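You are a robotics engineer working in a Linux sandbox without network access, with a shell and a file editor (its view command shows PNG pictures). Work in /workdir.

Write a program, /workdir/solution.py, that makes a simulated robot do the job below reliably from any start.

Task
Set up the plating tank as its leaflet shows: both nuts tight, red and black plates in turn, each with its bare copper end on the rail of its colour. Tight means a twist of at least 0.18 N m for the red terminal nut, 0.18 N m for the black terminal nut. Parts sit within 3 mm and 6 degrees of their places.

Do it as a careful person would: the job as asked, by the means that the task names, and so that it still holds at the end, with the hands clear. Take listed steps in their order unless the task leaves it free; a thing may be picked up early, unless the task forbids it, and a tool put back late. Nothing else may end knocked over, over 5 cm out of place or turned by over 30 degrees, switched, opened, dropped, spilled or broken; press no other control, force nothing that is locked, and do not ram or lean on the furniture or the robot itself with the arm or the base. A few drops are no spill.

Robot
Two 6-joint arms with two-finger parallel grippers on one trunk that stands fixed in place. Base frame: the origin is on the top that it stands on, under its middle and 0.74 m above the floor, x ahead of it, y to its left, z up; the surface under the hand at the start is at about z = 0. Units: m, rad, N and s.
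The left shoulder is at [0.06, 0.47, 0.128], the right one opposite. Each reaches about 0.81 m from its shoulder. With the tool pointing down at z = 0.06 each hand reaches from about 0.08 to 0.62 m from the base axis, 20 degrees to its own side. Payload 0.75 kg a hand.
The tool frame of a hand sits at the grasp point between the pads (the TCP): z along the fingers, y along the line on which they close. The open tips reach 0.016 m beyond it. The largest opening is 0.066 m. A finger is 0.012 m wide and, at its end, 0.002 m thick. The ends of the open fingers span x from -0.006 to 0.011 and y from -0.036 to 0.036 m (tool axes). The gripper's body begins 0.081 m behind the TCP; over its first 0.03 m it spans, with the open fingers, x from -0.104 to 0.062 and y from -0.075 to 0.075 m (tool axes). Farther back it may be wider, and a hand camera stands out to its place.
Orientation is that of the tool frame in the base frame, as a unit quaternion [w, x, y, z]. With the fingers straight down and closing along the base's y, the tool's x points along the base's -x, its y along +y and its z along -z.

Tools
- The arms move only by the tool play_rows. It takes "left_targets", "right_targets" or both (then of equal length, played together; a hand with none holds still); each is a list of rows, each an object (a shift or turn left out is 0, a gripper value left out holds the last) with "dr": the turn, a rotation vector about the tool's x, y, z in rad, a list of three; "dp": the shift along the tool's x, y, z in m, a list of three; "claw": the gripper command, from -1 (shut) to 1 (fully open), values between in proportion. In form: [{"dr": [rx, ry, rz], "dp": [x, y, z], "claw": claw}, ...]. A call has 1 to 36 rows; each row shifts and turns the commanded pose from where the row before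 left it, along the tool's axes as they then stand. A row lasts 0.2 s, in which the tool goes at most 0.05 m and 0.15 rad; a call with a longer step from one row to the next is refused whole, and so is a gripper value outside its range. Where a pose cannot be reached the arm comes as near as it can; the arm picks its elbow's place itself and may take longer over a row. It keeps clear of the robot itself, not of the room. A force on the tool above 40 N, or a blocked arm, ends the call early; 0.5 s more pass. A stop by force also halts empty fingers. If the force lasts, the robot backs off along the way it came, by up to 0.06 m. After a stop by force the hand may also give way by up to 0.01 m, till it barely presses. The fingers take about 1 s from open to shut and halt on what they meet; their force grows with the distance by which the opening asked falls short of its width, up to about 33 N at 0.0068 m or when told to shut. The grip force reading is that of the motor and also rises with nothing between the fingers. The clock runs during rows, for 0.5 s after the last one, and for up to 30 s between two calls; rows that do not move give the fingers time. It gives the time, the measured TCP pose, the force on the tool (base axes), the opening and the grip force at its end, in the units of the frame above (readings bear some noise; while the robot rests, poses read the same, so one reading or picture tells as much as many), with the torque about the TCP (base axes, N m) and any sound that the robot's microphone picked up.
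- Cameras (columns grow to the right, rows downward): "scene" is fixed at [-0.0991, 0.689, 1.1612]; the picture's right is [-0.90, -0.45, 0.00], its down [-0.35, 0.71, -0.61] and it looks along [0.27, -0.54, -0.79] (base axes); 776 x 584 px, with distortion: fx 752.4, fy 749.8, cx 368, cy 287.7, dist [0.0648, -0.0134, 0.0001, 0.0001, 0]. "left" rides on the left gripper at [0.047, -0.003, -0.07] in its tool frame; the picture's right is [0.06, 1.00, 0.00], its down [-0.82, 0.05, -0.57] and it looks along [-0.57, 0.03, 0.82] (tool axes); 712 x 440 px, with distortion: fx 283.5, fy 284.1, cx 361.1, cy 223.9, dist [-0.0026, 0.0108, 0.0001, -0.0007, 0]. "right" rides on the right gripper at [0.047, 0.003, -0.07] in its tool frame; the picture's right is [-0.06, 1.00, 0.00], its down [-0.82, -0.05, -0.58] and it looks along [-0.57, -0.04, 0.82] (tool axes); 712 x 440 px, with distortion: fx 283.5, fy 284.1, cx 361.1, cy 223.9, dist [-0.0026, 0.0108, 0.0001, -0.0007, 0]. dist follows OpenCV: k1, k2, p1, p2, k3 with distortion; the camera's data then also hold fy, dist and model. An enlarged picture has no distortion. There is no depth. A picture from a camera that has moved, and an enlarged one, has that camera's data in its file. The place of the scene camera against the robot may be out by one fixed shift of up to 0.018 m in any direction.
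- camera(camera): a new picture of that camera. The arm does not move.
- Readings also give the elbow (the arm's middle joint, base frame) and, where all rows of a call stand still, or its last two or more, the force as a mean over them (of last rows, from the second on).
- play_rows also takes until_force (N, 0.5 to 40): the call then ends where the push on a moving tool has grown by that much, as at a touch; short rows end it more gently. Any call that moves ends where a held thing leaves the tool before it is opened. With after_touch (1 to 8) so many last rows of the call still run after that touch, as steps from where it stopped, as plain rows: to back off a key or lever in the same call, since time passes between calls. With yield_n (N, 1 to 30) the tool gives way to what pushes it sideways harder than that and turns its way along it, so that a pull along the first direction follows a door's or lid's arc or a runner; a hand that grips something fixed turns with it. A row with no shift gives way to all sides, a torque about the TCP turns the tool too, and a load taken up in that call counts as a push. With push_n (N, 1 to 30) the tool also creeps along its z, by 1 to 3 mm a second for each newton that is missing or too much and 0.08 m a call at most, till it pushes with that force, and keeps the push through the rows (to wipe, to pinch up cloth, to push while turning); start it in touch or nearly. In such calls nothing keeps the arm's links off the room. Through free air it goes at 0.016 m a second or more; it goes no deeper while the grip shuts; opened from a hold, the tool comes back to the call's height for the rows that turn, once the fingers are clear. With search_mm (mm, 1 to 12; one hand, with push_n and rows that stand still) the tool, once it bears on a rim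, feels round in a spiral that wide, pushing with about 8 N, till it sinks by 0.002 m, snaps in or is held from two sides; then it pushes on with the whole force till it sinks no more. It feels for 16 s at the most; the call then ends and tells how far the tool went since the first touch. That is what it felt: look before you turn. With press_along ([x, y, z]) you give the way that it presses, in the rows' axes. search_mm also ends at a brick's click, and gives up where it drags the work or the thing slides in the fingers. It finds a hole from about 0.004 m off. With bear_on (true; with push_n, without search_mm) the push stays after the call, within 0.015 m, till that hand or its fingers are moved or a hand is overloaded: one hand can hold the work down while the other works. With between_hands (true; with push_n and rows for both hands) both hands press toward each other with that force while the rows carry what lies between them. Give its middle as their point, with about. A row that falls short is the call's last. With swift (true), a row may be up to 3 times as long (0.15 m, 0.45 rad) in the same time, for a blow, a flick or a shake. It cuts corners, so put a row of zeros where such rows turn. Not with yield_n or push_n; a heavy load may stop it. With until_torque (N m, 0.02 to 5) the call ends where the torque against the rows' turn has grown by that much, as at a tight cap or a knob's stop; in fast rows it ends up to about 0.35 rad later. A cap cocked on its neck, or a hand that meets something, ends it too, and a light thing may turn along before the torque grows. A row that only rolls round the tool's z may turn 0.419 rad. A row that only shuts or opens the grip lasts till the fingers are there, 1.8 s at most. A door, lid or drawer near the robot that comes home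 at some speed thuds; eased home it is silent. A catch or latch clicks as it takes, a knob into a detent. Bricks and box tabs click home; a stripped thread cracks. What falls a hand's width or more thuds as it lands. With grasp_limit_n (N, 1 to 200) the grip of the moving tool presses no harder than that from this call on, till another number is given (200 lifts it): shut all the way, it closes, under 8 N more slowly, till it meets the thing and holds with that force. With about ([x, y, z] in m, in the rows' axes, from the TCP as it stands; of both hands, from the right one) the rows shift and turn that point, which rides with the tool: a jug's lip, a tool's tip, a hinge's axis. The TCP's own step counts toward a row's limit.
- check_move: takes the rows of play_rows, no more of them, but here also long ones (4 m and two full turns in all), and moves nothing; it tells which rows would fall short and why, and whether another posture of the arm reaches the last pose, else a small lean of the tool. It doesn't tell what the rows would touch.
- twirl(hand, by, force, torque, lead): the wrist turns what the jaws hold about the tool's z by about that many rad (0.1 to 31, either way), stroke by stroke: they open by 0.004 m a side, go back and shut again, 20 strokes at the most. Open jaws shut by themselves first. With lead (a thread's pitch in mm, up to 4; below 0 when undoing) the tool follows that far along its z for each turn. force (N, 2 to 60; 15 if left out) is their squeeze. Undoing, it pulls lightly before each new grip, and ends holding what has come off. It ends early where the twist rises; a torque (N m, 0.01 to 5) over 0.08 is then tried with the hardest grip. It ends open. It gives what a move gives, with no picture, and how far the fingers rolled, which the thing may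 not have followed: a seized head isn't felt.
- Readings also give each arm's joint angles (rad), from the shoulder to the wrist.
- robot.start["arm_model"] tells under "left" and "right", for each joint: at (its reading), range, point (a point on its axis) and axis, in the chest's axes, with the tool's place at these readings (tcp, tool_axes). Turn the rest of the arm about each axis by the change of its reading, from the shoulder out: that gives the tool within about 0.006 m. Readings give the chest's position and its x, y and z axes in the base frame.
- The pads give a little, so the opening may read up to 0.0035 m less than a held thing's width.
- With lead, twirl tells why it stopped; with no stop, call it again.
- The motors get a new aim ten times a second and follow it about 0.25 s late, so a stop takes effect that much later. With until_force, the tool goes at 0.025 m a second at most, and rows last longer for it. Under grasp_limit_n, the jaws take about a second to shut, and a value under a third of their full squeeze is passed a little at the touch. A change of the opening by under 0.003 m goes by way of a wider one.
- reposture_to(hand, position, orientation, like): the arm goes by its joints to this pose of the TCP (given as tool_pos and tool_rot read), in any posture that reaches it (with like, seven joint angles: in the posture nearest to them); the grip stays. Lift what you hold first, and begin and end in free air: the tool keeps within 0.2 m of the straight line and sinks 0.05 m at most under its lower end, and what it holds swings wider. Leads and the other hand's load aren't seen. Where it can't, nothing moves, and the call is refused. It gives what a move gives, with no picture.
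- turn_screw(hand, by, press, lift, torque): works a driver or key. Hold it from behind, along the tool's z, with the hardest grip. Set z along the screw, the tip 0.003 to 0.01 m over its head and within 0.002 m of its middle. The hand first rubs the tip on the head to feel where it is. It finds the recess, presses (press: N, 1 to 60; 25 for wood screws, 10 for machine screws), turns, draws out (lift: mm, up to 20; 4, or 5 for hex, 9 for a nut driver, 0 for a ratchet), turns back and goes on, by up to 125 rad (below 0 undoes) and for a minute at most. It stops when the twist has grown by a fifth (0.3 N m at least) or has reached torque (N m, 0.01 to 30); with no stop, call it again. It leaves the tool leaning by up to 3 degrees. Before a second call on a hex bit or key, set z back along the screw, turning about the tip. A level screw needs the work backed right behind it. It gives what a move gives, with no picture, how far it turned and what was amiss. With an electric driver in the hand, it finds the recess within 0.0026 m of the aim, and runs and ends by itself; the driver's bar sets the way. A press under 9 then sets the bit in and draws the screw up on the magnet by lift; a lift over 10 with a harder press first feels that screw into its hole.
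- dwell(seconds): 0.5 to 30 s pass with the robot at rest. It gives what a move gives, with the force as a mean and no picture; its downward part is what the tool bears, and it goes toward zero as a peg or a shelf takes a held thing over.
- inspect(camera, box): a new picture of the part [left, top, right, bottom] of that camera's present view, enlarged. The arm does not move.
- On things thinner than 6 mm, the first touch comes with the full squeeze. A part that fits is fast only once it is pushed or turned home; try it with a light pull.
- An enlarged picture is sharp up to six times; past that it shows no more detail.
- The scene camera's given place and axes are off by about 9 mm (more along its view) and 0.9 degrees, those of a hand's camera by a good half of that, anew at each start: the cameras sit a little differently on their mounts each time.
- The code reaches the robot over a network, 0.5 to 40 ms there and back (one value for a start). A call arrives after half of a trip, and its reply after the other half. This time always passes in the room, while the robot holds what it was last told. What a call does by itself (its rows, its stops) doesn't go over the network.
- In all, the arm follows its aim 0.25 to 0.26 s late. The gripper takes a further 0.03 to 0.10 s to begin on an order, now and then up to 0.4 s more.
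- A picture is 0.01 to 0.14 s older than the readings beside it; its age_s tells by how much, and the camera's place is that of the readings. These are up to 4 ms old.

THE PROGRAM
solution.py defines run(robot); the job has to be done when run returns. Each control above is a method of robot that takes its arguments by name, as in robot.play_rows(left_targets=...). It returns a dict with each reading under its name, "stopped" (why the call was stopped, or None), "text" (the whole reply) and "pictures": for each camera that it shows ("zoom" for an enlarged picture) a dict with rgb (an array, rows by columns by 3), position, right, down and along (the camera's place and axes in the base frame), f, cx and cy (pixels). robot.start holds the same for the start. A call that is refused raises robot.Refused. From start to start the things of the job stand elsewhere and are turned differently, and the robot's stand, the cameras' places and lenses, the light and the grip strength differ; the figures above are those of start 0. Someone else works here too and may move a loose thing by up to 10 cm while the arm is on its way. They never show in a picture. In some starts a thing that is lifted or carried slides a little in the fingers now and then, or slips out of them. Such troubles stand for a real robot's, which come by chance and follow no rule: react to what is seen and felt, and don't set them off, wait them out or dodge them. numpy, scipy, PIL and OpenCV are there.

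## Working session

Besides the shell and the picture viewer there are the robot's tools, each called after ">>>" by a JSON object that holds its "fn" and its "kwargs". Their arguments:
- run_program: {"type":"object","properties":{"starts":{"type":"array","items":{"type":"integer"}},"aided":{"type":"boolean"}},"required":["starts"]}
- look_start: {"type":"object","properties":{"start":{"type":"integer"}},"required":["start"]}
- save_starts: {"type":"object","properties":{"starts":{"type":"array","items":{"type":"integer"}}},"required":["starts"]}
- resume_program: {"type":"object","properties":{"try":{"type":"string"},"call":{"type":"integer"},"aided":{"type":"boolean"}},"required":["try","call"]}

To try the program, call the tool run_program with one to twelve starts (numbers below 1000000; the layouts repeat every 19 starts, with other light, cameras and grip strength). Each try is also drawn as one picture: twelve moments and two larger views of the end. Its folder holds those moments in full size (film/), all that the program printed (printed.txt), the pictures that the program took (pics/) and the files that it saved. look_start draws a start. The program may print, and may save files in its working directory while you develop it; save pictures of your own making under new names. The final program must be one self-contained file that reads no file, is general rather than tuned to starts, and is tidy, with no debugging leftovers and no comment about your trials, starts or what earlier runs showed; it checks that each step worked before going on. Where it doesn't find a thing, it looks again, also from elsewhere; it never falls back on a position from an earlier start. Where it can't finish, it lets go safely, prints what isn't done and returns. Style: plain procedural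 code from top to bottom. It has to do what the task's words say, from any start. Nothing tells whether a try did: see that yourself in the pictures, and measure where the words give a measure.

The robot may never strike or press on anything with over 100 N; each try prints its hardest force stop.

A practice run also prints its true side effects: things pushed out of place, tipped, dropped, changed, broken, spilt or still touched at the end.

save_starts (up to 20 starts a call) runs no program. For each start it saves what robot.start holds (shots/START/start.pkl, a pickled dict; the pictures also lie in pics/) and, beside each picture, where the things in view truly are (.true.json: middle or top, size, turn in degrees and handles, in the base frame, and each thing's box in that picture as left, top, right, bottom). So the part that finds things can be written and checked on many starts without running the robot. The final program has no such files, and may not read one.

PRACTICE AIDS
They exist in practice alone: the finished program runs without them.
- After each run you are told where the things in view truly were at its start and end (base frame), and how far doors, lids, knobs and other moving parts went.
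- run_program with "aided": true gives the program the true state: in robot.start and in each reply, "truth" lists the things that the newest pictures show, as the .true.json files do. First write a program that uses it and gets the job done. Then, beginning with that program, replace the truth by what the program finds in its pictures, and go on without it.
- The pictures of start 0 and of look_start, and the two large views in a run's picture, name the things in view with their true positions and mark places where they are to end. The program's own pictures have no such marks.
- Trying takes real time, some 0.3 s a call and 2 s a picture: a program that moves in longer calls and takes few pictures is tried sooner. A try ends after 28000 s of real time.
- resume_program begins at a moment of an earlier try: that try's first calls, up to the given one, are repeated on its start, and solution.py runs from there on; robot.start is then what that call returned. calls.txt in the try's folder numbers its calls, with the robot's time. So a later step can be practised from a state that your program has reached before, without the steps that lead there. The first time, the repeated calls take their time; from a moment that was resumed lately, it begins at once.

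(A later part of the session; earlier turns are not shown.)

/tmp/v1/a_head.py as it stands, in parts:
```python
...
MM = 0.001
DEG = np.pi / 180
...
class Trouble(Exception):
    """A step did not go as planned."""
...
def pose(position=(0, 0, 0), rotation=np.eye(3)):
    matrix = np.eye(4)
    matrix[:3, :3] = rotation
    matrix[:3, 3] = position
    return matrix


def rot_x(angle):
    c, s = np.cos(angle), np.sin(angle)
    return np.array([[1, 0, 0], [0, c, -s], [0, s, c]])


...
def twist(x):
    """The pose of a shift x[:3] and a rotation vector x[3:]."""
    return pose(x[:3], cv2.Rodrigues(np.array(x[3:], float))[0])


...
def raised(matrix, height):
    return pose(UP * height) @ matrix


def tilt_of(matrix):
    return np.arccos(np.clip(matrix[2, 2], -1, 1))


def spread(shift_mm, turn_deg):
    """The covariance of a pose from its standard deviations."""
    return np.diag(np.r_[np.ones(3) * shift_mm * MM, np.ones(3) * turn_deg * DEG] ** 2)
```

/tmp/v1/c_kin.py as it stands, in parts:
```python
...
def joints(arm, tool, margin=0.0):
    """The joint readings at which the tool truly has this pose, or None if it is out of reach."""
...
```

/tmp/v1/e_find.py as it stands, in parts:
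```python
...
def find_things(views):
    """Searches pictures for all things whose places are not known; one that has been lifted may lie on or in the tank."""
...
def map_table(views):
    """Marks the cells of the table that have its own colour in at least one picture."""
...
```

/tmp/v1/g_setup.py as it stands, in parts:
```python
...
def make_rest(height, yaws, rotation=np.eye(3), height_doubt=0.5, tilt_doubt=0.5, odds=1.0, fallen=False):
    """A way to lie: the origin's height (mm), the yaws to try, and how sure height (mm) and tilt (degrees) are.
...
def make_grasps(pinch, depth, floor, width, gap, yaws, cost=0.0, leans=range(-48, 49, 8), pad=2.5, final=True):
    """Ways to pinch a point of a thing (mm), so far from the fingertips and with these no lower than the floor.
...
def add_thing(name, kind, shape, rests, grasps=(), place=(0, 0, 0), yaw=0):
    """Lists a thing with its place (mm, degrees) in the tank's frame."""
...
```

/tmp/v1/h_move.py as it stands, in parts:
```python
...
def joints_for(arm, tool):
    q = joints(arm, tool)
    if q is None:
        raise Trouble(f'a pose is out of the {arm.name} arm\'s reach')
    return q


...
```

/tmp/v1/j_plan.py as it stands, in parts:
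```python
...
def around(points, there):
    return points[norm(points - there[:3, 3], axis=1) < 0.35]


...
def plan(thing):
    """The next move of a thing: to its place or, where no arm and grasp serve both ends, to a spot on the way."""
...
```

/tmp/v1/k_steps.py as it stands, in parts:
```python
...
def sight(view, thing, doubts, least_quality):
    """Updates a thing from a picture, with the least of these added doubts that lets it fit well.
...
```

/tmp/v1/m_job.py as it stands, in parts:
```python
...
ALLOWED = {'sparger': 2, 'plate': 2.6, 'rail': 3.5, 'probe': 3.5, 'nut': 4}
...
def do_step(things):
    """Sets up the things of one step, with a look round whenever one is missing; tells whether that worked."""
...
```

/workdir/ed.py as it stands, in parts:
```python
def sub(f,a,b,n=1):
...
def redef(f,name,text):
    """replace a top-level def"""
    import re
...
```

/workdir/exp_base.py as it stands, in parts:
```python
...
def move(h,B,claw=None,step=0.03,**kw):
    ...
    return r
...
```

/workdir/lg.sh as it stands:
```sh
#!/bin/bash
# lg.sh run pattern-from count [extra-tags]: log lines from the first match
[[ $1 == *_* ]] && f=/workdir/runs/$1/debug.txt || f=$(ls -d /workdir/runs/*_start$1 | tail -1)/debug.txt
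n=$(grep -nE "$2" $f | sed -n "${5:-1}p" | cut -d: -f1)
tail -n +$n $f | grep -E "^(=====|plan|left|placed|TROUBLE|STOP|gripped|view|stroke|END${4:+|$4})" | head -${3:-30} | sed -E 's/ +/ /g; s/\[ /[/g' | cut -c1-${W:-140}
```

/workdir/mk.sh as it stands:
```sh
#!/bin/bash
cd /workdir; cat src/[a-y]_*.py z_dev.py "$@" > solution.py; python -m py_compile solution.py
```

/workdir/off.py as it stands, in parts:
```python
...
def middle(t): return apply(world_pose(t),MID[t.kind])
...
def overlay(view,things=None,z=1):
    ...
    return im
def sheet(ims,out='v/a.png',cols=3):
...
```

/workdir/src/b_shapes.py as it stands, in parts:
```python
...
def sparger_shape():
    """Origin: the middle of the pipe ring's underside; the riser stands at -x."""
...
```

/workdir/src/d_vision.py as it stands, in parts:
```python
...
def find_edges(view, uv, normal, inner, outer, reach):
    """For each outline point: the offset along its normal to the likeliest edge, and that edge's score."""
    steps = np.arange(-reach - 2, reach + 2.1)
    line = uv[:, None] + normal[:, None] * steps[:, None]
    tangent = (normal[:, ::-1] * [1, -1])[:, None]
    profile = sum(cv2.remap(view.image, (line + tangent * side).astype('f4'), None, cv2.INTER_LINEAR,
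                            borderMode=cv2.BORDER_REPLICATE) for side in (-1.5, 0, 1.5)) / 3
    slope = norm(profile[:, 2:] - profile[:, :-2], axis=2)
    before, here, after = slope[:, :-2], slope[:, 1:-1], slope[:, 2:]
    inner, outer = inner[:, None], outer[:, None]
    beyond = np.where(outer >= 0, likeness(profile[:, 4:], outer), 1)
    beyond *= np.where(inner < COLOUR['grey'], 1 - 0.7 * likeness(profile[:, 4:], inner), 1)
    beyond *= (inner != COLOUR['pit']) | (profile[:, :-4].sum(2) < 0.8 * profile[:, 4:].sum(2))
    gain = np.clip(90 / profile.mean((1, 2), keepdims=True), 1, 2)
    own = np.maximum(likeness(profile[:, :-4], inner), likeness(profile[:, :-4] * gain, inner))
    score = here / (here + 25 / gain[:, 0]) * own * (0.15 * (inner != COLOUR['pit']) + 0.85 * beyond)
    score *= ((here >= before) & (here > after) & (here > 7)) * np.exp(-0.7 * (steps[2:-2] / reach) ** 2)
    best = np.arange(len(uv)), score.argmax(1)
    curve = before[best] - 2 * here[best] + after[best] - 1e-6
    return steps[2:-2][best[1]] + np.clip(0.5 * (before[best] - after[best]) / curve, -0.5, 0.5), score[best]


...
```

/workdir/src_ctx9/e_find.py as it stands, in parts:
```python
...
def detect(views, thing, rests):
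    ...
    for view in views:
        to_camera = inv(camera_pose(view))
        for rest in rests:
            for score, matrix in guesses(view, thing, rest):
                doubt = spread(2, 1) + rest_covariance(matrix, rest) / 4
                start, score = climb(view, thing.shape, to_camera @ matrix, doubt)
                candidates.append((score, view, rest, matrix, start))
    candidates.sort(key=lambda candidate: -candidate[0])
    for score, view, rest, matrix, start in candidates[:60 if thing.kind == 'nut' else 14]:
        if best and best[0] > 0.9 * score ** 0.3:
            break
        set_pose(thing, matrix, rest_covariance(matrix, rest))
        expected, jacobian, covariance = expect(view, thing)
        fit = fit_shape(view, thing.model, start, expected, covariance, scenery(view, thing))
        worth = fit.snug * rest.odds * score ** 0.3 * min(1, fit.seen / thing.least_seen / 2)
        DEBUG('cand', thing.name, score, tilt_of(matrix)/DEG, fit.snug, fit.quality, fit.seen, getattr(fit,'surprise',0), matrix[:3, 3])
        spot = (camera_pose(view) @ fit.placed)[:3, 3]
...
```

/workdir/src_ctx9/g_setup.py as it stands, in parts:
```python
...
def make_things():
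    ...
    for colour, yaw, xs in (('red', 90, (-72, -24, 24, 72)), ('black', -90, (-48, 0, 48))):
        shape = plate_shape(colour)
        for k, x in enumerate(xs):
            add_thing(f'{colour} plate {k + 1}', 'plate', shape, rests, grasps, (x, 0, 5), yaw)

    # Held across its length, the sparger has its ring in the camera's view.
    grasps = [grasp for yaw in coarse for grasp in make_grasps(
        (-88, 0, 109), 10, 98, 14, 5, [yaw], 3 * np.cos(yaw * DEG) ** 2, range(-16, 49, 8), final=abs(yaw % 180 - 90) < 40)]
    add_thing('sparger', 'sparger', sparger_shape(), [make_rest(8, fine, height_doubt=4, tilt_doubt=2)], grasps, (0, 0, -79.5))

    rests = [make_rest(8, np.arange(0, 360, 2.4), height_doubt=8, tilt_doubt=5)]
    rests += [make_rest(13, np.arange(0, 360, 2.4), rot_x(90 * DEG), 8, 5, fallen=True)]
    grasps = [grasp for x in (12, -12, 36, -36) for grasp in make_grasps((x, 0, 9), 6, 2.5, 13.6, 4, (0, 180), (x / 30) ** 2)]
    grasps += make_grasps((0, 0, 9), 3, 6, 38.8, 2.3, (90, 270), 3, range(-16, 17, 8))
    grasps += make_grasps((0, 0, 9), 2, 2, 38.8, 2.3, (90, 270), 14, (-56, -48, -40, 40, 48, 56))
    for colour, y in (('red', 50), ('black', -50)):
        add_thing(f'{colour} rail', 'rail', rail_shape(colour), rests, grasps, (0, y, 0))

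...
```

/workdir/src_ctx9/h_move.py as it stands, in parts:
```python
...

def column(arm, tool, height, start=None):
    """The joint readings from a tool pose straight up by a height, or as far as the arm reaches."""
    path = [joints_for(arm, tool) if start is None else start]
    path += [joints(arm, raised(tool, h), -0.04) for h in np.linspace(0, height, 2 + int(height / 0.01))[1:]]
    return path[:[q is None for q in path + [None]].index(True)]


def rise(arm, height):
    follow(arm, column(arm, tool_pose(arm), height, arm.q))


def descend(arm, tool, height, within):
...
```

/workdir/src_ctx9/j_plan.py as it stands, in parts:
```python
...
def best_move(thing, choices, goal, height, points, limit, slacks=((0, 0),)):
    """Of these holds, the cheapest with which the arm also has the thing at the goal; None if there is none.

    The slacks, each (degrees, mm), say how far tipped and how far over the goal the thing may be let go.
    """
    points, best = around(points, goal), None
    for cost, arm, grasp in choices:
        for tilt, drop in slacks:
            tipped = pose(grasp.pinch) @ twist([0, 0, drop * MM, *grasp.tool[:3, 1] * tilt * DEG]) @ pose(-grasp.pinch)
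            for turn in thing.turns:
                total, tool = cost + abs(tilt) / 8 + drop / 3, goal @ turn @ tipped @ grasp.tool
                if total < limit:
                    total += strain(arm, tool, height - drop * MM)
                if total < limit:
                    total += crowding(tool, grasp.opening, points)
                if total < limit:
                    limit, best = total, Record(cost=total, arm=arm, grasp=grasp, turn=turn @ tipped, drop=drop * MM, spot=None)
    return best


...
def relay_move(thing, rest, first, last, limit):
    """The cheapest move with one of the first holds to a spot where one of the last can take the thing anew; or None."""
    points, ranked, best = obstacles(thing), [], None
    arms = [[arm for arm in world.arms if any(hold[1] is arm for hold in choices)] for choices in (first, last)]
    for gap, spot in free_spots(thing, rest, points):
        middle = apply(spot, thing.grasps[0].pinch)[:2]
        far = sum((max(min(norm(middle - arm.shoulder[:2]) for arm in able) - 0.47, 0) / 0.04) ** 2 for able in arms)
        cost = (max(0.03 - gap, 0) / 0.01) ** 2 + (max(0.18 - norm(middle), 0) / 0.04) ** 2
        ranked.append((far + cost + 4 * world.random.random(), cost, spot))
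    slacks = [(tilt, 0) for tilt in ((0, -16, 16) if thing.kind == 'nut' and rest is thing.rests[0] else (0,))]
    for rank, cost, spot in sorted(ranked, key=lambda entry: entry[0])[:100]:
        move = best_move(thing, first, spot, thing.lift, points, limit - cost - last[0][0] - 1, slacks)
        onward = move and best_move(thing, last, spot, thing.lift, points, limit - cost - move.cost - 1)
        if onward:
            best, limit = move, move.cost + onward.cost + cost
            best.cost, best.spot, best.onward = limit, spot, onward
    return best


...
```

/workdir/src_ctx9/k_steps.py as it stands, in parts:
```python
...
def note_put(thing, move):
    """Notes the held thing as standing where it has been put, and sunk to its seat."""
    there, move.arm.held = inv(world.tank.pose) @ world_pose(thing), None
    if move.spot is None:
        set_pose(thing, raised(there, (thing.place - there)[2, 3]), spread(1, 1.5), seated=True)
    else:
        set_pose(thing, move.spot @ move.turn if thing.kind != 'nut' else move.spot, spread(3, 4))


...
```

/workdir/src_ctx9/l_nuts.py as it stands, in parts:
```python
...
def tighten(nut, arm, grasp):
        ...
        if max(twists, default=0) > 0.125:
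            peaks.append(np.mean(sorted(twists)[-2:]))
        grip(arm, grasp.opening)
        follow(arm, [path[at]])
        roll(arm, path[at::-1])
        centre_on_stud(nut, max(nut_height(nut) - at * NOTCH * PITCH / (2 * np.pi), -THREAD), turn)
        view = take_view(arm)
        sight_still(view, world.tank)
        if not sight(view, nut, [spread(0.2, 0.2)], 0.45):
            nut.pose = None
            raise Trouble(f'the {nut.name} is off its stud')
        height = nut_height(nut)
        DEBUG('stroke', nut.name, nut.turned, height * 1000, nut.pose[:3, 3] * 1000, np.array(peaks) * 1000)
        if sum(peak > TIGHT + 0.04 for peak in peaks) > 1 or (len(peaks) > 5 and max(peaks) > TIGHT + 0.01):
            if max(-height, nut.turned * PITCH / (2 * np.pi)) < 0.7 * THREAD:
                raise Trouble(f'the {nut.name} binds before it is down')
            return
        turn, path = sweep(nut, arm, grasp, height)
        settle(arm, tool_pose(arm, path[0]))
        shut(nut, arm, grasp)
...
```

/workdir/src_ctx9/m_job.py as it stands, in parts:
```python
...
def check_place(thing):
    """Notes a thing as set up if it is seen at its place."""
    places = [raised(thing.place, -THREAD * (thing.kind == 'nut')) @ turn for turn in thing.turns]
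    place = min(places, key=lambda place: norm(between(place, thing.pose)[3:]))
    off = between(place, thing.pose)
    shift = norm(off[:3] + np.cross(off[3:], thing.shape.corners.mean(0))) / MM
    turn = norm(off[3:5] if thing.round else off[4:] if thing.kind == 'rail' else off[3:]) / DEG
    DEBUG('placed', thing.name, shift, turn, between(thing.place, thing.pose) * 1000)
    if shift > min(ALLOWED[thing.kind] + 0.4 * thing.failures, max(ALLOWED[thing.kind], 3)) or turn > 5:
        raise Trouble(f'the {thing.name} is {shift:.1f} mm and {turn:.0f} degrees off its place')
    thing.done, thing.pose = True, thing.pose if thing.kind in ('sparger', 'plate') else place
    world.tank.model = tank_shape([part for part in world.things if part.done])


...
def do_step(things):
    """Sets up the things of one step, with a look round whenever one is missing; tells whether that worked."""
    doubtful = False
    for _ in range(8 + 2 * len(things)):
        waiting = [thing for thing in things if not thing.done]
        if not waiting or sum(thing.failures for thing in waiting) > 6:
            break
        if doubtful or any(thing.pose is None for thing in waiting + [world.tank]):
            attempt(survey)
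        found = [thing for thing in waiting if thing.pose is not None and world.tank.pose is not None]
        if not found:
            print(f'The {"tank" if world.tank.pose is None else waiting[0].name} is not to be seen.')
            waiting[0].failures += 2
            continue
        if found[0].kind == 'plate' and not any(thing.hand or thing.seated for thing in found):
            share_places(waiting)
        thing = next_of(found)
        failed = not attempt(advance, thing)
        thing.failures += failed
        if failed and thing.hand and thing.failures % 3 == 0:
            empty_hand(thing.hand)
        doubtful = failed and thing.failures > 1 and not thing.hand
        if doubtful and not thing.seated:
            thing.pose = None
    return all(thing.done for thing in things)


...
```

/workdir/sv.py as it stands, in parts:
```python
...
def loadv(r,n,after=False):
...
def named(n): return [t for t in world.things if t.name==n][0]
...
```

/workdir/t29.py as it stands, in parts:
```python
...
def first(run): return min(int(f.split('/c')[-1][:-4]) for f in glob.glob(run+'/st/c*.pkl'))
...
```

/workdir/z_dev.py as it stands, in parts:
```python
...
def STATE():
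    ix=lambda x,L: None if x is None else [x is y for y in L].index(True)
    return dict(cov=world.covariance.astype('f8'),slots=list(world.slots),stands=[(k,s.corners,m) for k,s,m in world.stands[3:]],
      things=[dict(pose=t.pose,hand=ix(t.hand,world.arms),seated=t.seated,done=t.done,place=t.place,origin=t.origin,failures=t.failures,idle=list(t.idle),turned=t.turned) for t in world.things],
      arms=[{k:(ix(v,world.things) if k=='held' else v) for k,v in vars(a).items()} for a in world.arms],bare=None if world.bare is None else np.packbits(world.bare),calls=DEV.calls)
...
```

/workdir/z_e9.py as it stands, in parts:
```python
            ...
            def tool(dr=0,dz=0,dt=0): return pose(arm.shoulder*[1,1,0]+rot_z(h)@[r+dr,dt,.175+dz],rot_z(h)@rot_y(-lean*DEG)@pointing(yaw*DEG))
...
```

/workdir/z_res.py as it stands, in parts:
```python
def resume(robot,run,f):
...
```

```bash
cd /workdir && export OMP_NUM_THREADS=1 OPENBLAS_NUM_THREADS=1 && python - <<'E'
from ed import *
sub('d','''    gain = np.clip(90 / profile''','''    gain = np.clip(90 / profile''')
sub('g','''    add_thing('sparger', 'sparger', sparger_shape(), [make_rest(8, fine, height_doubt=4, tilt_doubt=2)], grasps, (0, 0, -79.5))
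''','''    grasps += make_grasps((-88, 0, 109), 6, 0, 14, 5, (90, 270), 0, np.r_[-112:-55:8, 56:113:8], final=False)
    rests = [make_rest(8, fine, height_doubt=4, tilt_doubt=2)]
    rests += [make_rest(40, fine, rot_x(roll * DEG), 5, 5, fallen=True) for roll in (-104, 104)]
    add_thing('sparger', 'sparger', sparger_shape(), rests, grasps, (0, 0, -79.5))
''')
sub('j','''            tipped = pose(grasp.pinch) @ twist([0, 0, drop * MM, *grasp.tool[:3, 1] * tilt * DEG]) @ pose(-grasp.pinch)
''','''            tipped = twist([0, 0, 0, *grasp.tool[:3, 1] * tilt * DEG])
            tipped = raised(tipped, drop * MM + corners[:, 2].min() - (corners @ tipped[2, :3]).min())
''')
sub('j','''    points, best = around(points, goal), None
''','''    points, corners, best = around(points, goal), thing.shape.corners, None
''')
sub('j','''    slacks = [(tilt, 0) for tilt in ((0, -16, 16) if thing.kind == 'nut' and rest is thing.rests[0] else (0,))]
''','''    slacks = [(0, 0)]
    if thing.kind == 'nut' and rest is thing.rests[0]:
        slacks += [(-16, 0), (16, 0)]
    if thing.kind == 'sparger' and abs(first[0][2].lean) > 50:
        slacks += [(tilt, 0) for tilt in (-20, 20, -35, 35, -50, 50)]
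''')
sub('k',"move.spot @ move.turn if thing.kind != 'nut' else move.spot, spread(3, 4))","move.spot, spread(3, 4))")
redef('h','column','''
def column(arm, tool, height, start=None):
    """The joint readings from a tool pose straight up by a height, or as far as the arm goes without stretching out."""
    path = [joints_for(arm, tool) if start is None else start]
    for step in np.linspace(0, height, 2 + int(height / 0.01))[1:]:
        q = joints(arm, raised(tool, step), -0.04)
        if q is None or q[2] < 0.42:
            break
        path.append(q)
    return path
''')
sub('l','''        if not sight(view, nut, [spread(0.2, 0.2)], 0.45):
            nut.pose = None
            raise Trouble(f'the {nut.name} is off its stud')
''','''        sight(view, nut, [spread(0.2, 0.2)], 0.45)
''')
sub('m','''    if shift > min(ALLOWED[thing.kind] + 0.4 * thing.failures, max(ALLOWED[thing.kind], 3)) or turn > 5:
''','''    # A sparger that is not level has an end on one of the ribs in the tank's floor.
    perched = thing.kind == 'sparger' and tilt_of(thing.pose) > (1 + 0.15 * thing.failures) * DEG
    if shift > min(ALLOWED[thing.kind] + 0.4 * thing.failures, max(ALLOWED[thing.kind], 3)) or turn > 5 or perched:
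''')
sub('m',"for _ in range(8 + 2 * len(things)):","for _ in range(12 + 2 * len(things)):")
sub('m',"for thing in waiting) > 6:","for thing in waiting) > 9:")
E
grep -n "gain" src/d_vision.py | head; cat t30.py; cat > t46.py <<'E'
from sv import *
import off,time
off.VERB|={'found','cand'}
V=[loadv('runs/029_start189',n) for n in range(16,26)]
sp=named('sparger'); t0=time.time(); find_things(V); print(time.time()-t0, sp.pose, middle(sp), tilt_of(sp.pose)/DEG)
map_table(V); t0=time.time(); m=plan(sp); print(time.time()-t0,m.arm.name,m.grasp.lean,m.grasp.yaw,m.cost,m.spot,m.turn,(sp.pose@m.grasp.tool),m.spot@m.turn@m.grasp.tool,sep='\n')
sheet([overlay(v,[sp]) for v in V[:2]],cols=2)
E
python t46.py
```

```text
100:    # Steel mirrors what is close behind it, and so shows no edge against that.
121:    gain = np.clip(90 / profile.mean((1, 2), keepdims=True), 1, 2)
122:    own = np.maximum(likeness(profile[:, :-4], inner), likeness(profile[:, :-4] * gain, inner))
123:    score = here / (here + 25 / gain[:, 0]) * own * (0.15 * (inner != COLOUR['pit']) + 0.85 * beyond)
246:    gain = fit.information @ inv(np.eye(6) + covariance @ fit.information)
247:    world.covariance -= link @ (gain + gain.T) @ link.T / 2
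# replay the first survey of runs and compare with the run's own last estimates before each pick
from t29 import *
import off
def replay(run,n0=1):
    D=[pickle.load(open(f'{run}/st/v{n}.pkl','rb')) for n in range(n0,n0+11)]
    if not hasattr(world,'arms'): fresh()
    RESTORE(D[0]['S']); it=iter(D)
    def nxt(arm,*a,**k):
        d=next(it); assert d['arm']==arm.name; arm.q=d['q']; return mkview(arm,d['q'],d['opening'],cv2.imdecode(d['png'],1),d['f'],d['c'])
    off.view_from=off.view_of=nxt; off.grip=lambda *a: None
    survey()
if __name__=='__main__':
  for run in sys.argv[1:]:
    loadc(run,first(run)); old={t.name:t.pose for t in world.things}; t0=time.time()
    replay(run); o=[]
    for t in world.things:
        c=[p for n,p in old.items() if p is not None and n.rstrip('1234')==t.name.rstrip('1234')]
        if t.pose is None: o.append(t.name+' MISSING'+('' if old[t.name] is not None else '(before too)'))
        elif not c: o.append(t.name+' new')
        else:
            mid=t.shape.corners.mean(0); p=min(c,key=lambda p:norm(apply(p,mid)-apply(t.pose,mid))); d=norm(apply(p,mid)-apply(t.pose,mid))/MM; a=np.arccos(np.clip(p[:3,2]@t.pose[:3,2],-1,1))/DEG
            if d>3 or a>8: o.append(f'{t.name} {d:.0f}mm {a:.0f}deg')
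    print(run[-3:],o,'%.0fs'%(time.time()-t0),flush=True)
cand sparger 0.447 0.0 0.094 0.166 0.153 2.736 [0.308 0.08  0.008]
cand sparger 0.446 0.0 0.083 0.12 0.107 1.183 [0.302 0.081 0.008]
cand sparger 0.445 104.0 0.697 0.802 0.491 2.333 [0.175 0.179 0.04 ]
cand sparger 0.444 0.0 0.037 0.091 0.056 0.36 [ 0.207 -0.086  0.008]
cand sparger 0.435 104.0 0.123 0.161 0.073 0.941 [ 0.231 -0.09   0.04 ]
cand sparger 0.422 104.0 0.67 0.818 0.507 0.861 [0.175 0.181 0.04 ]
cand sparger 0.42 0.0 0.065 0.131 0.121 2.008 [0.288 0.093 0.008]
cand sparger 0.42 0.0 0.047 0.089 0.09 1.041 [0.283 0.143 0.008]
cand sparger 0.419 104.0 0.131 0.161 0.082 0.12 [ 0.23  -0.085  0.04 ]
cand sparger 0.415 0.0 0.102 0.185 0.186 1.279 [0.312 0.085 0.008]
cand sparger 0.406 104.0 0.144 0.199 0.123 1.638 [0.214 0.194 0.04 ]
cand sparger 0.406 0.0 0.129 0.247 0.204 0.875 [0.316 0.049 0.008]
cand sparger 0.406 0.0 0.087 0.154 0.132 2.068 [0.193 0.123 0.008]
cand sparger 0.405 0.0 0.097 0.188 0.166 6.124 [ 0.255 -0.086  0.008]
found sparger 0.547 0.802 0.491
3.0416512489318848 [[ 0.6177  0.0886  0.7814  0.1769]
 [ 0.7813 -0.1824 -0.5969  0.1826]
 [ 0.0896  0.9792 -0.1819  0.0369]
 [ 0.      0.      0.      1.    ]] [0.2245 0.1462 0.0258] 100.4797531865003
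1.9589323997497559
right
88
270
12.229153703704727
[[ 0.866  0.5    0.     0.12 ]
 [-0.5    0.866  0.    -0.225]
 [ 0.     0.     1.     0.   ]
 [ 0.     0.     0.     1.   ]]
[[ 1.     -0.     -0.      0.    ]
 [-0.      0.8192 -0.5736  0.    ]
 [ 0.      0.5736  0.8192  0.0206]
 [ 0.      0.      0.      1.    ]]
[[ 0.7779 -0.6177 -0.1158  0.2069]
 [-0.5902 -0.7813  0.2031  0.0482]
 [-0.216  -0.0896 -0.9723  0.0193]
 [ 0.      0.      0.      1.    ]]
[[-0.3009 -0.866  -0.3993  0.0172]
 [-0.5212  0.5    -0.6916 -0.227 ]
 [ 0.7986 -0.     -0.6018  0.1139]
 [ 0.      0.      0.      1.    ]]
```

```bash
cd /workdir && python - <<'E'
from ed import *
sub('e',"candidates[:60 if thing.kind == 'nut' else 14]","candidates[:60 if len(rests) > 2 else 14]")
sub('z_dev.py',"failures=t.failures,","failures=t.failures,arrived=t.arrived,")
E
cat > z_e15.py <<'E'
def run(robot):
    T=resume(robot,'029_start189','v16'); do_step([T['sparger']]); print(T['sparger'].done)
E
./mk.sh z_res.py z_e15.py
```

```text
(no output)
```

>>> {"fn": "resume_program", "kwargs": {"try": "029_start189", "call": 73}}

```text
start 189: the program ran to its end; ended at 1343 s after 399 calls; force stops 0; side effects: none; picture: runs/031_start189/film.png
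truly, at the start (base frame, m): plating tank middle [0.294, -0.12, 0.054], turned 178.0 degrees; air sparger middle [0.314, 0.173, 0.069], turned -1.0 degrees; red bus rail middle [0.351, 0.289, 0.023], turned -1.0 degrees; black bus rail middle [0.284, -0.021, 0.007], turned 2.0 degrees; anode plate middle [0.259, -0.313, 0.062], turned -55.0 degrees; cathode plate middle [0.332, -0.418, 0.062], turned -55.0 degrees; anode plate middle [0.277, -0.339, 0.062], turned -55.0 degrees; cathode plate middle [0.35, -0.444, 0.062], turned -55.0 degrees; anode plate middle [0.296, -0.365, 0.062], turned -55.0 degrees; cathode plate middle [0.369, -0.47, 0.062], turned -55.0 degrees; anode plate middle [0.314, -0.391, 0.062], turned -55.0 degrees; immersion heater middle [0.389, 0.101, 0.053], turned -91.0 degrees; stem thermometer middle [0.334, 0.101, 0.053], turned -91.0 degrees; reference probe middle [0.284, 0.102, 0.053], turned -91.0 degrees; red terminal nut middle [0.514, 0.158, 0.009], turned -173.0 degrees; black terminal nut middle [0.453, 0.145, 0.017], turned -167.0 degrees
truly, at the end (base frame, m): plating tank middle [0.294, -0.12, 0.054], turned 178.0 degrees; air sparger middle [0.209, -0.104, 0.022], turned -1.0 degrees; red bus rail middle [0.351, 0.289, 0.023], turned -1.0 degrees; black bus rail middle [0.284, -0.021, 0.007], turned 2.0 degrees; anode plate middle [0.259, -0.313, 0.062], turned -55.0 degrees; cathode plate middle [0.332, -0.418, 0.062], turned -55.0 degrees; anode plate middle [0.277, -0.339, 0.062], turned -55.0 degrees; cathode plate middle [0.35, -0.444, 0.062], turned -55.0 degrees; anode plate middle [0.296, -0.365, 0.062], turned -55.0 degrees; cathode plate middle [0.369, -0.47, 0.062], turned -55.0 degrees; anode plate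 middle [0.314, -0.391, 0.062], turned -55.0 degrees; immersion heater middle [0.389, 0.101, 0.053], turned -91.0 degrees; stem thermometer middle [0.334, 0.101, 0.053], turned -91.0 degrees; reference probe middle [0.284, 0.102, 0.053], turned -91.0 degrees; red terminal nut middle [0.514, 0.158, 0.009], turned -173.0 degrees; black terminal nut middle [0.453, 0.145, 0.017], turned -167.0 degrees
Trouble: no arm can bring the sparger to its place.
Trouble: the sparger is not where it was.
Trouble: no arm can bring the sparger to its place.
Trouble: no arm can bring the sparger to its place.
Trouble: no arm can bring the sparger to its place.
Trouble: the fingers were held up over the sparger.
Trouble: the fingers were held up over the sparger.
Trouble: the fingers were held up over the sparger.
Trouble: the fingers were held up over the sparger.
False
```

```bash
cd /workdir && W=170 ./lg.sh 031_start189 'view' 200 'slid|line_up|found|sight' | grep -vE "^view" | head -60
```

```text
found sparger 0.59 0.76 0.49
===== sparger call 102 t 296.2 cpu 12.79
TROUBLE no arm can bring the sparger to its place
found sparger 0.17 0.46 0.25
===== sparger call 131 t 393.4 cpu 25.53
plan sparger right 0 270 0.16 direct
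sight sparger 0 0.31 0.19 0.19 0.7 [-0.8 0.4 -0.6 5.5 -1.7 4.5] [2. 2. 2. 9. 10. 16.]
sight sparger 1 0.31 0.19 0.19 0.68 [-1.1 0.3 -0.4 5.9 -3.7 3.9] [3. 3. 2. 10. 11. 24.]
sight sparger 2 0.3 0.18 0.18 0.73 [-1.2 0.3 -0.5 6.9 -11.4 1.4] [6. 6. 3. 16. 17. 55.]
TROUBLE the sparger is not where it was
found sparger 0.61 0.77 0.5
===== sparger call 167 t 528.9 cpu 38.7
TROUBLE no arm can bring the sparger to its place
found sparger 0.65 0.87 0.74
===== sparger call 195 t 625.5 cpu 50.71
TROUBLE no arm can bring the sparger to its place
found sparger 0.58 0.74 0.48
===== sparger call 224 t 724.2 cpu 61.86
TROUBLE no arm can bring the sparger to its place
found sparger 0.49 0.79 0.5
===== sparger call 253 t 822.0 cpu 73.62
plan sparger right 88 270 105.31 [510. -450. 0.]
sight sparger 0 0.77 0.5 0.5 5.11 [0.4 0.8 -1. 3. -8.3 -16.6] [1. 1. 1. 6. 7. 9.]
sight sparger 1 0.78 0.5 0.5 4.23 [0.4 0.8 -1. 3.6 -8.4 -17.2] [2. 2. 2. 7. 18. 11.]
sight sparger 2 0.78 0.49 0.49 2.67 [0.4 0.8 -0.9 6.5 -8.3 -22.3] [5. 2. 5. 14. 51. 20.]
sight sparger 0 0.75 0.4 0.4 1.0 [-0.2 0.3 0. -0.2 -2.2 -4.3] [1. 1. 1. 5. 5. 6.]
sight sparger 1 0.75 0.4 0.4 0.87 [-0.2 0.3 0.1 -0.2 -2.2 -6. ] [2. 1. 2. 6. 18. 8.]
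sight sparger 2 0.77 0.41 0.41 0.7 [-0.2 0.2 0.2 1.1 -2. -11.8] [5. 2. 5. 14. 51. 19.]
sight sparger 0 0.84 0.38 0.38 2.89 [0.3 0.4 0.2 1.2 -3.2 -6. ] [1. 1. 1. 4. 5. 5.]
TROUBLE the fingers were held up over the sparger
found sparger 0.62 0.78 0.66
===== sparger call 317 t 982.4 cpu 88.33
plan sparger right 104 270 135.94 [120. -240. 0.]
sight sparger 0 0.76 0.37 0.37 0.36 [-0.6 -0.3 0.2 -1.4 -0.3 -0. ] [1. 1. 1. 5. 6. 7.]
sight sparger 1 0.76 0.37 0.37 0.19 [-0.6 -0.3 0.2 -2.1 -0.7 0.5] [2. 1. 2. 7. 18. 9.]
sight sparger 2 0.79 0.38 0.38 1.06 [-0.6 -1.1 0.2 -12.2 -0.5 -0.7] [5. 2. 5. 14. 51. 20.]
sight sparger 0 0.75 0.37 0.37 1.1 [-0.4 0.3 0.2 -2.6 2.7 0.5] [1. 1. 1. 5. 5. 6.]
sight sparger 1 0.75 0.36 0.36 0.94 [-0.5 0.3 0.3 -5.5 3.3 -0.2] [2. 1. 2. 7. 17. 9.]
sight sparger 2 0.76 0.37 0.37 1.11 [-0.5 0. 0.4 -14.6 3.2 1.1] [5. 2. 5. 14. 51. 20.]
sight sparger 0 0.8 0.38 0.38 1.02 [-0.3 0.3 -0. -2.7 1.6 -1. ] [1. 1. 1. 5. 5. 6.]
sight sparger 1 0.79 0.38 0.38 0.97 [-0.3 0.1 0. -5.4 2.3 -2.4] [2. 1. 2. 6. 17. 8.]
sight sparger 2 0.8 0.38 0.38 0.62 [-0.3 -0.1 0.1 -10.6 2.2 -2.9] [5. 2. 5. 14. 51. 20.]
TROUBLE the fingers were held up over the sparger
found sparger 0.59 0.75 0.49
===== sparger call 380 t 1137.9 cpu 101.96
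plan sparger right 104 270 130.07 [495. -405. 0.]
sight sparger 0 0.73 0.34 0.34 0.1 [-0.3 0. -0.1 -0.1 -1. 0.1] [1. 1. 1. 5. 6. 7.]
sight sparger 1 0.73 0.34 0.34 0.03 [-0.2 0.1 -0.1 -0.4 -1.7 0.7] [2. 1. 2. 7. 18. 9.]
sight sparger 2 0.74 0.35 0.35 0.03 [-0.2 0.1 -0. -1.9 -1.7 1.8] [5. 2. 5. 14. 51. 20.]
sight sparger 0 0.82 0.4 0.4 1.57 [-0.6 0.6 -0.2 -2.2 1. -0.3] [1. 1. 1. 5. 5. 7.]
sight sparger 0 0.81 0.38 0.38 0.92 [0.1 0.4 0.3 -0.9 0.3 -2.3] [1. 1. 1. 4. 5. 6.]
TROUBLE the fingers were held up over the sparger
found sparger 0.54 0.72 0.46
===== sparger call 440 t 1288.9 cpu 114.55
plan sparger right 104 270 125.88 [480. -375. 0.]
sight sparger 0 0.73 0.35 0.35 1.21 [-0.7 0.1 -0.7 2.8 -3.5 -0.8] [1. 1. 1. 5. 6. 8.]
sight sparger 1 0.74 0.35 0.35 0.48 [-0.6 0.2 -0.6 3.4 -5.4 1.2] [2. 1. 2. 7. 18. 10.]
sight sparger 2 0.75 0.36 0.36 0.51 [-0.6 0.4 -0.7 9. -5.5 0.8] [5. 2. 5. 14. 51. 20.]
sight sparger 0 0.82 0.41 0.41 0.55 [-0.2 0.1 0.4 1.4 -0.7 -2.4] [1. 1. 1. 5. 5. 7.]
sight sparger 0 0.82 0.38 0.38 2.22 [0.4 0.2 0.3 3. -1.1 -6.1] [1. 1. 1. 4. 5. 6.]
```

View /workdir/runs/031_start189/film.png

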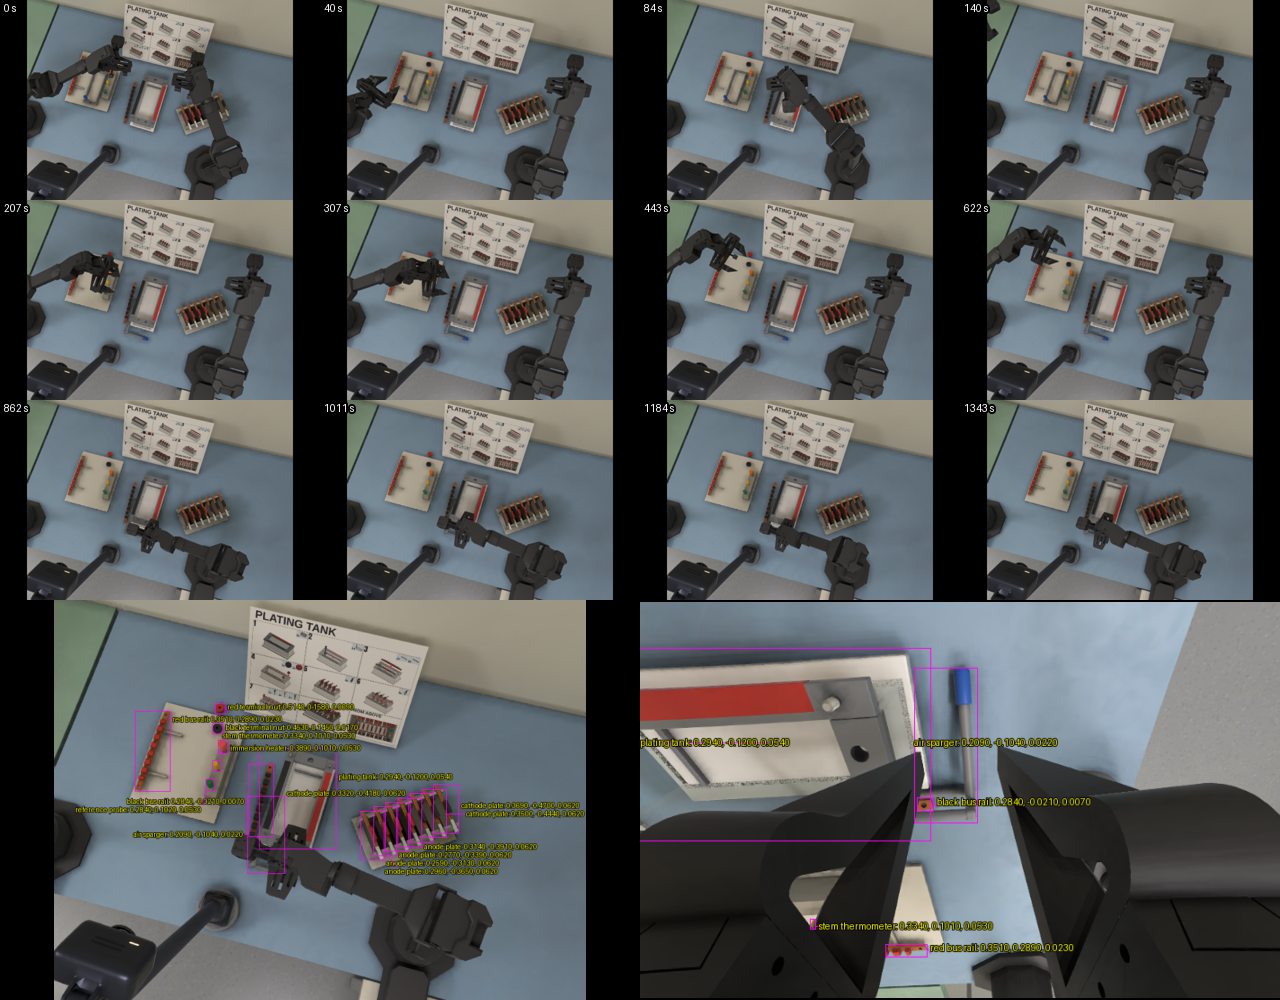

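```bash
cd /workdir && ./mk.sh z_e8.py && wc -l solution.py src/*.py && ls && cat z_e8.py z_dev.py mk.sh
```

```text
  1884 solution.py
    95 src/a_head.py
   159 src/b_shapes.py
    57 src/c_kin.py
   257 src/d_vision.py
   205 src/e_find.py
   137 src/g_setup.py
   239 src/h_move.py
    72 src/i_look.py
   167 src/j_plan.py
   207 src/k_steps.py
   100 src/l_nuts.py
   147 src/m_job.py
  3726 total
__pycache__
ba.py
dev.py
e1.py
e2.py
e3.py
e4.py
e5.py
e6.py
ed.py
exp_base.py
exp_kin.py
fin.py
kin0.py
kin_test.py
lg.sh
mk.sh
mod0.py
mont.py
off.py
pics
plot.py
pm.py
runs
shots
solution.py
src
src_ctx3
src_ctx5
src_ctx6
src_ctx7
src_ctx8
src_ctx9
start0
survey
sv.py
t1.py
t10.py
t11.py
t12.py
t13.py
t14.py
t15.py
t16.py
t17.py
t18.py
t19.py
t2.py
t20.py
t21.py
t22.py
t23.py
t24.py
t25.py
t26.py
t27.py
t28.py
t29.py
t3.py
t30.py
t31.py
t32.py
t33.py
t34.py
t35.py
t36.py
t37.py
t38.py
t39.py
t4.py
t40.py
t41.py
t42.py
t43.py
t44.py
t45.py
t46.py
t5.py
t6.py
t7.py
t8.py
t9.py
v
vis0.py
z_dev.py
z_drop.py
z_e10.py
z_e11.py
z_e12.py
z_e13.py
z_e14.py
z_e15.py
z_e7.py
z_e8.py
z_e9.py
z_res.py
_run=run
def run(robot):
    _run(Counter(robot)); DEBUG('END','t',DEV.t,'cpu',time.process_time())
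    for arm in world.arms:
        if not arm.held and world.tank.pose is not None:
            attempt(grip,arm,WIDE_OPEN); attempt(view_of,arm,world.tank.pose[:3,3],0.3); attempt(park,arm)
import pickle, time, os, copy
np.set_printoptions(precision=4, suppress=True, linewidth=200)
LOGF=None; DEV=Record(calls=0,t=0,pics=0)
def DEBUG(tag,*a):
    global LOGF
    if LOGF is None: LOGF=open('debug.txt','w',buffering=1)
    print(tag,*[(np.round(x,2) if np.ndim(x)==0 else np.round(x,1)) if not isinstance(x,str) else x for x in a],file=LOGF)
class Counter:
    def __init__(s,r): s.r=r; s.start=r.start; s.Refused=r.Refused
    def __getattr__(s,n):
        def call(**k):
            out=getattr(s.r,n)(**k); DEV.calls+=1; DEV.t=out.get('t',DEV.t); DEV.last=out
            if out.get('stopped'): DEBUG('STOP',n,DEV.calls,out['text'][:300])
            return out
        return call
def STATE():
    ix=lambda x,L: None if x is None else [x is y for y in L].index(True)
    return dict(cov=world.covariance.astype('f8'),slots=list(world.slots),stands=[(k,s.corners,m) for k,s,m in world.stands[3:]],
      things=[dict(pose=t.pose,hand=ix(t.hand,world.arms),seated=t.seated,done=t.done,place=t.place,origin=t.origin,failures=t.failures,arrived=t.arrived,idle=list(t.idle),turned=t.turned) for t in world.things],
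      arms=[{k:(ix(v,world.things) if k=='held' else v) for k,v in vars(a).items()} for a in world.arms],bare=None if world.bare is None else np.packbits(world.bare),calls=DEV.calls)
def RESTORE(S):
    world.covariance=S['cov'].copy(); world.slots=list(S['slots']); world.stands=world.stands[:3]+[(k,make_shape([('white',c/MM)]),m) for k,c,m in S['stands']]
    world.bare=None if S['bare'] is None else np.unpackbits(S['bare'])[:CELLS[...,0].size].reshape(CELLS.shape[:2])>0
    for t,d in zip(world.things,S['things']):
        vars(t).update(d); t.hand=None if d['hand'] is None else world.arms[d['hand']]
    for a,d in zip(world.arms,S['arms']):
        vars(a).update(d); a.held=None if d['held'] is None else world.things[d['held']]
    DEV.calls=S['calls']; key=tuple(t.name for t in world.things if t.done)
    if key!=getattr(world,'mkey',None) or True: world.tank.model=tank_shape([t for t in world.things if t.done]); world.mkey=key
def CHECKPOINT(name):
    DEBUG('=====',name,'call',DEV.calls,'t',DEV.t,'cpu',time.process_time()); os.makedirs('st',exist_ok=True); pickle.dump(STATE(),open(f'st/c{DEV.calls}.pkl','wb'))
_take_view=take_view
def take_view(arm,crop=WIDE_BOX):
    v=_take_view(arm,crop); DEV.pics+=1; os.makedirs('st',exist_ok=True); DEBUG('view',DEV.pics,arm.name,'call',DEV.calls,tool_pose(arm)[:3,3]*1000)
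    pickle.dump(dict(S=STATE(),arm=arm.name,q=v.q,opening=arm.opening,f=v.f,c=v.centre,png=cv2.imencode('.png',v.image.astype('u1'))[1]),open(f'st/v{DEV.pics}.pkl','wb'))
    return v
#!/bin/bash
cd /workdir; cat src/[a-y]_*.py z_dev.py "$@" > solution.py; python -m py_compile solution.py
```

```bash
cd /workdir && cat t30.py && echo ---- && cat t29.py && ls runs | tail -20
```

```text
# replay the first survey of runs and compare with the run's own last estimates before each pick
from t29 import *
import off
def replay(run,n0=1):
    D=[pickle.load(open(f'{run}/st/v{n}.pkl','rb')) for n in range(n0,n0+11)]
    if not hasattr(world,'arms'): fresh()
    RESTORE(D[0]['S']); it=iter(D)
    def nxt(arm,*a,**k):
        d=next(it); assert d['arm']==arm.name; arm.q=d['q']; return mkview(arm,d['q'],d['opening'],cv2.imdecode(d['png'],1),d['f'],d['c'])
    off.view_from=off.view_of=nxt; off.grip=lambda *a: None
    survey()
if __name__=='__main__':
  for run in sys.argv[1:]:
    loadc(run,first(run)); old={t.name:t.pose for t in world.things}; t0=time.time()
    replay(run); o=[]
    for t in world.things:
        c=[p for n,p in old.items() if p is not None and n.rstrip('1234')==t.name.rstrip('1234')]
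        if t.pose is None: o.append(t.name+' MISSING'+('' if old[t.name] is not None else '(before too)'))
        elif not c: o.append(t.name+' new')
        else:
            mid=t.shape.corners.mean(0); p=min(c,key=lambda p:norm(apply(p,mid)-apply(t.pose,mid))); d=norm(apply(p,mid)-apply(t.pose,mid))/MM; a=np.arccos(np.clip(p[:3,2]@t.pose[:3,2],-1,1))/DEG
            if d>3 or a>8: o.append(f'{t.name} {d:.0f}mm {a:.0f}deg')
    print(run[-3:],o,'%.0fs'%(time.time()-t0),flush=True)
----
# planner on the first checkpoint of each run of a batch
from sv import *
GROUPS=[['sparger'],['red rail','black rail'],['red nut','black nut'],[f'red plate {k}' for k in (1,2,3,4)],[f'black plate {k}' for k in (1,2,3)],['heater','probe','thermometer']]
def sm(m): return '%s%d%s'%(m.arm.name[0].upper(),m.grasp.lean,'w'*(m.grasp.width>.03))
def show(t):
    try:
        m=plan(t); return t.name+':'+sm(m)+('' if m.spot is None else '>(%.2f,%.2f,%d)>%s'%(*m.spot[:2,3],tilt_of(m.spot)/DEG,sm(m.onward)))+' drop%d'%(m.drop*1000)*(m.drop>0)+'/%.0f'%m.cost, m
    except Trouble: return t.name+':NONE',None
def first(run): return min(int(f.split('/c')[-1][:-4]) for f in glob.glob(run+'/st/c*.pkl'))
if __name__=='__main__':
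  for run in sys.argv[1:]:
    loadc(run,first(run)); o=[]; t0=time.time(); world.slots=[t.pose for t in world.things if t.kind=='plate' and t.pose is not None]
    for g in GROUPS:
      ts=[named(n) for n in g]
      if ts[0].kind=='plate': share_places(ts)
      for t in ts:
        if t.pose is None: o.append(t.name+'?')
        else:
            s,m=show(t)
            if m is None or m.spot is not None or m.cost>8 or t.kind=='probe': o.append(s)
        t.pose=t.place; t.seated=True
    print(run[-3:],' | '.join(o),'%.0fs'%(time.time()-t0),flush=True)
027_start169
027_start170
028_start0
028_start13
028_start4
028_start9
029_start172
029_start173
029_start175
029_start179
029_start180
029_start181
029_start182
029_start183
029_start184
029_start186
029_start187
029_start189
030_start173
031_start189
```

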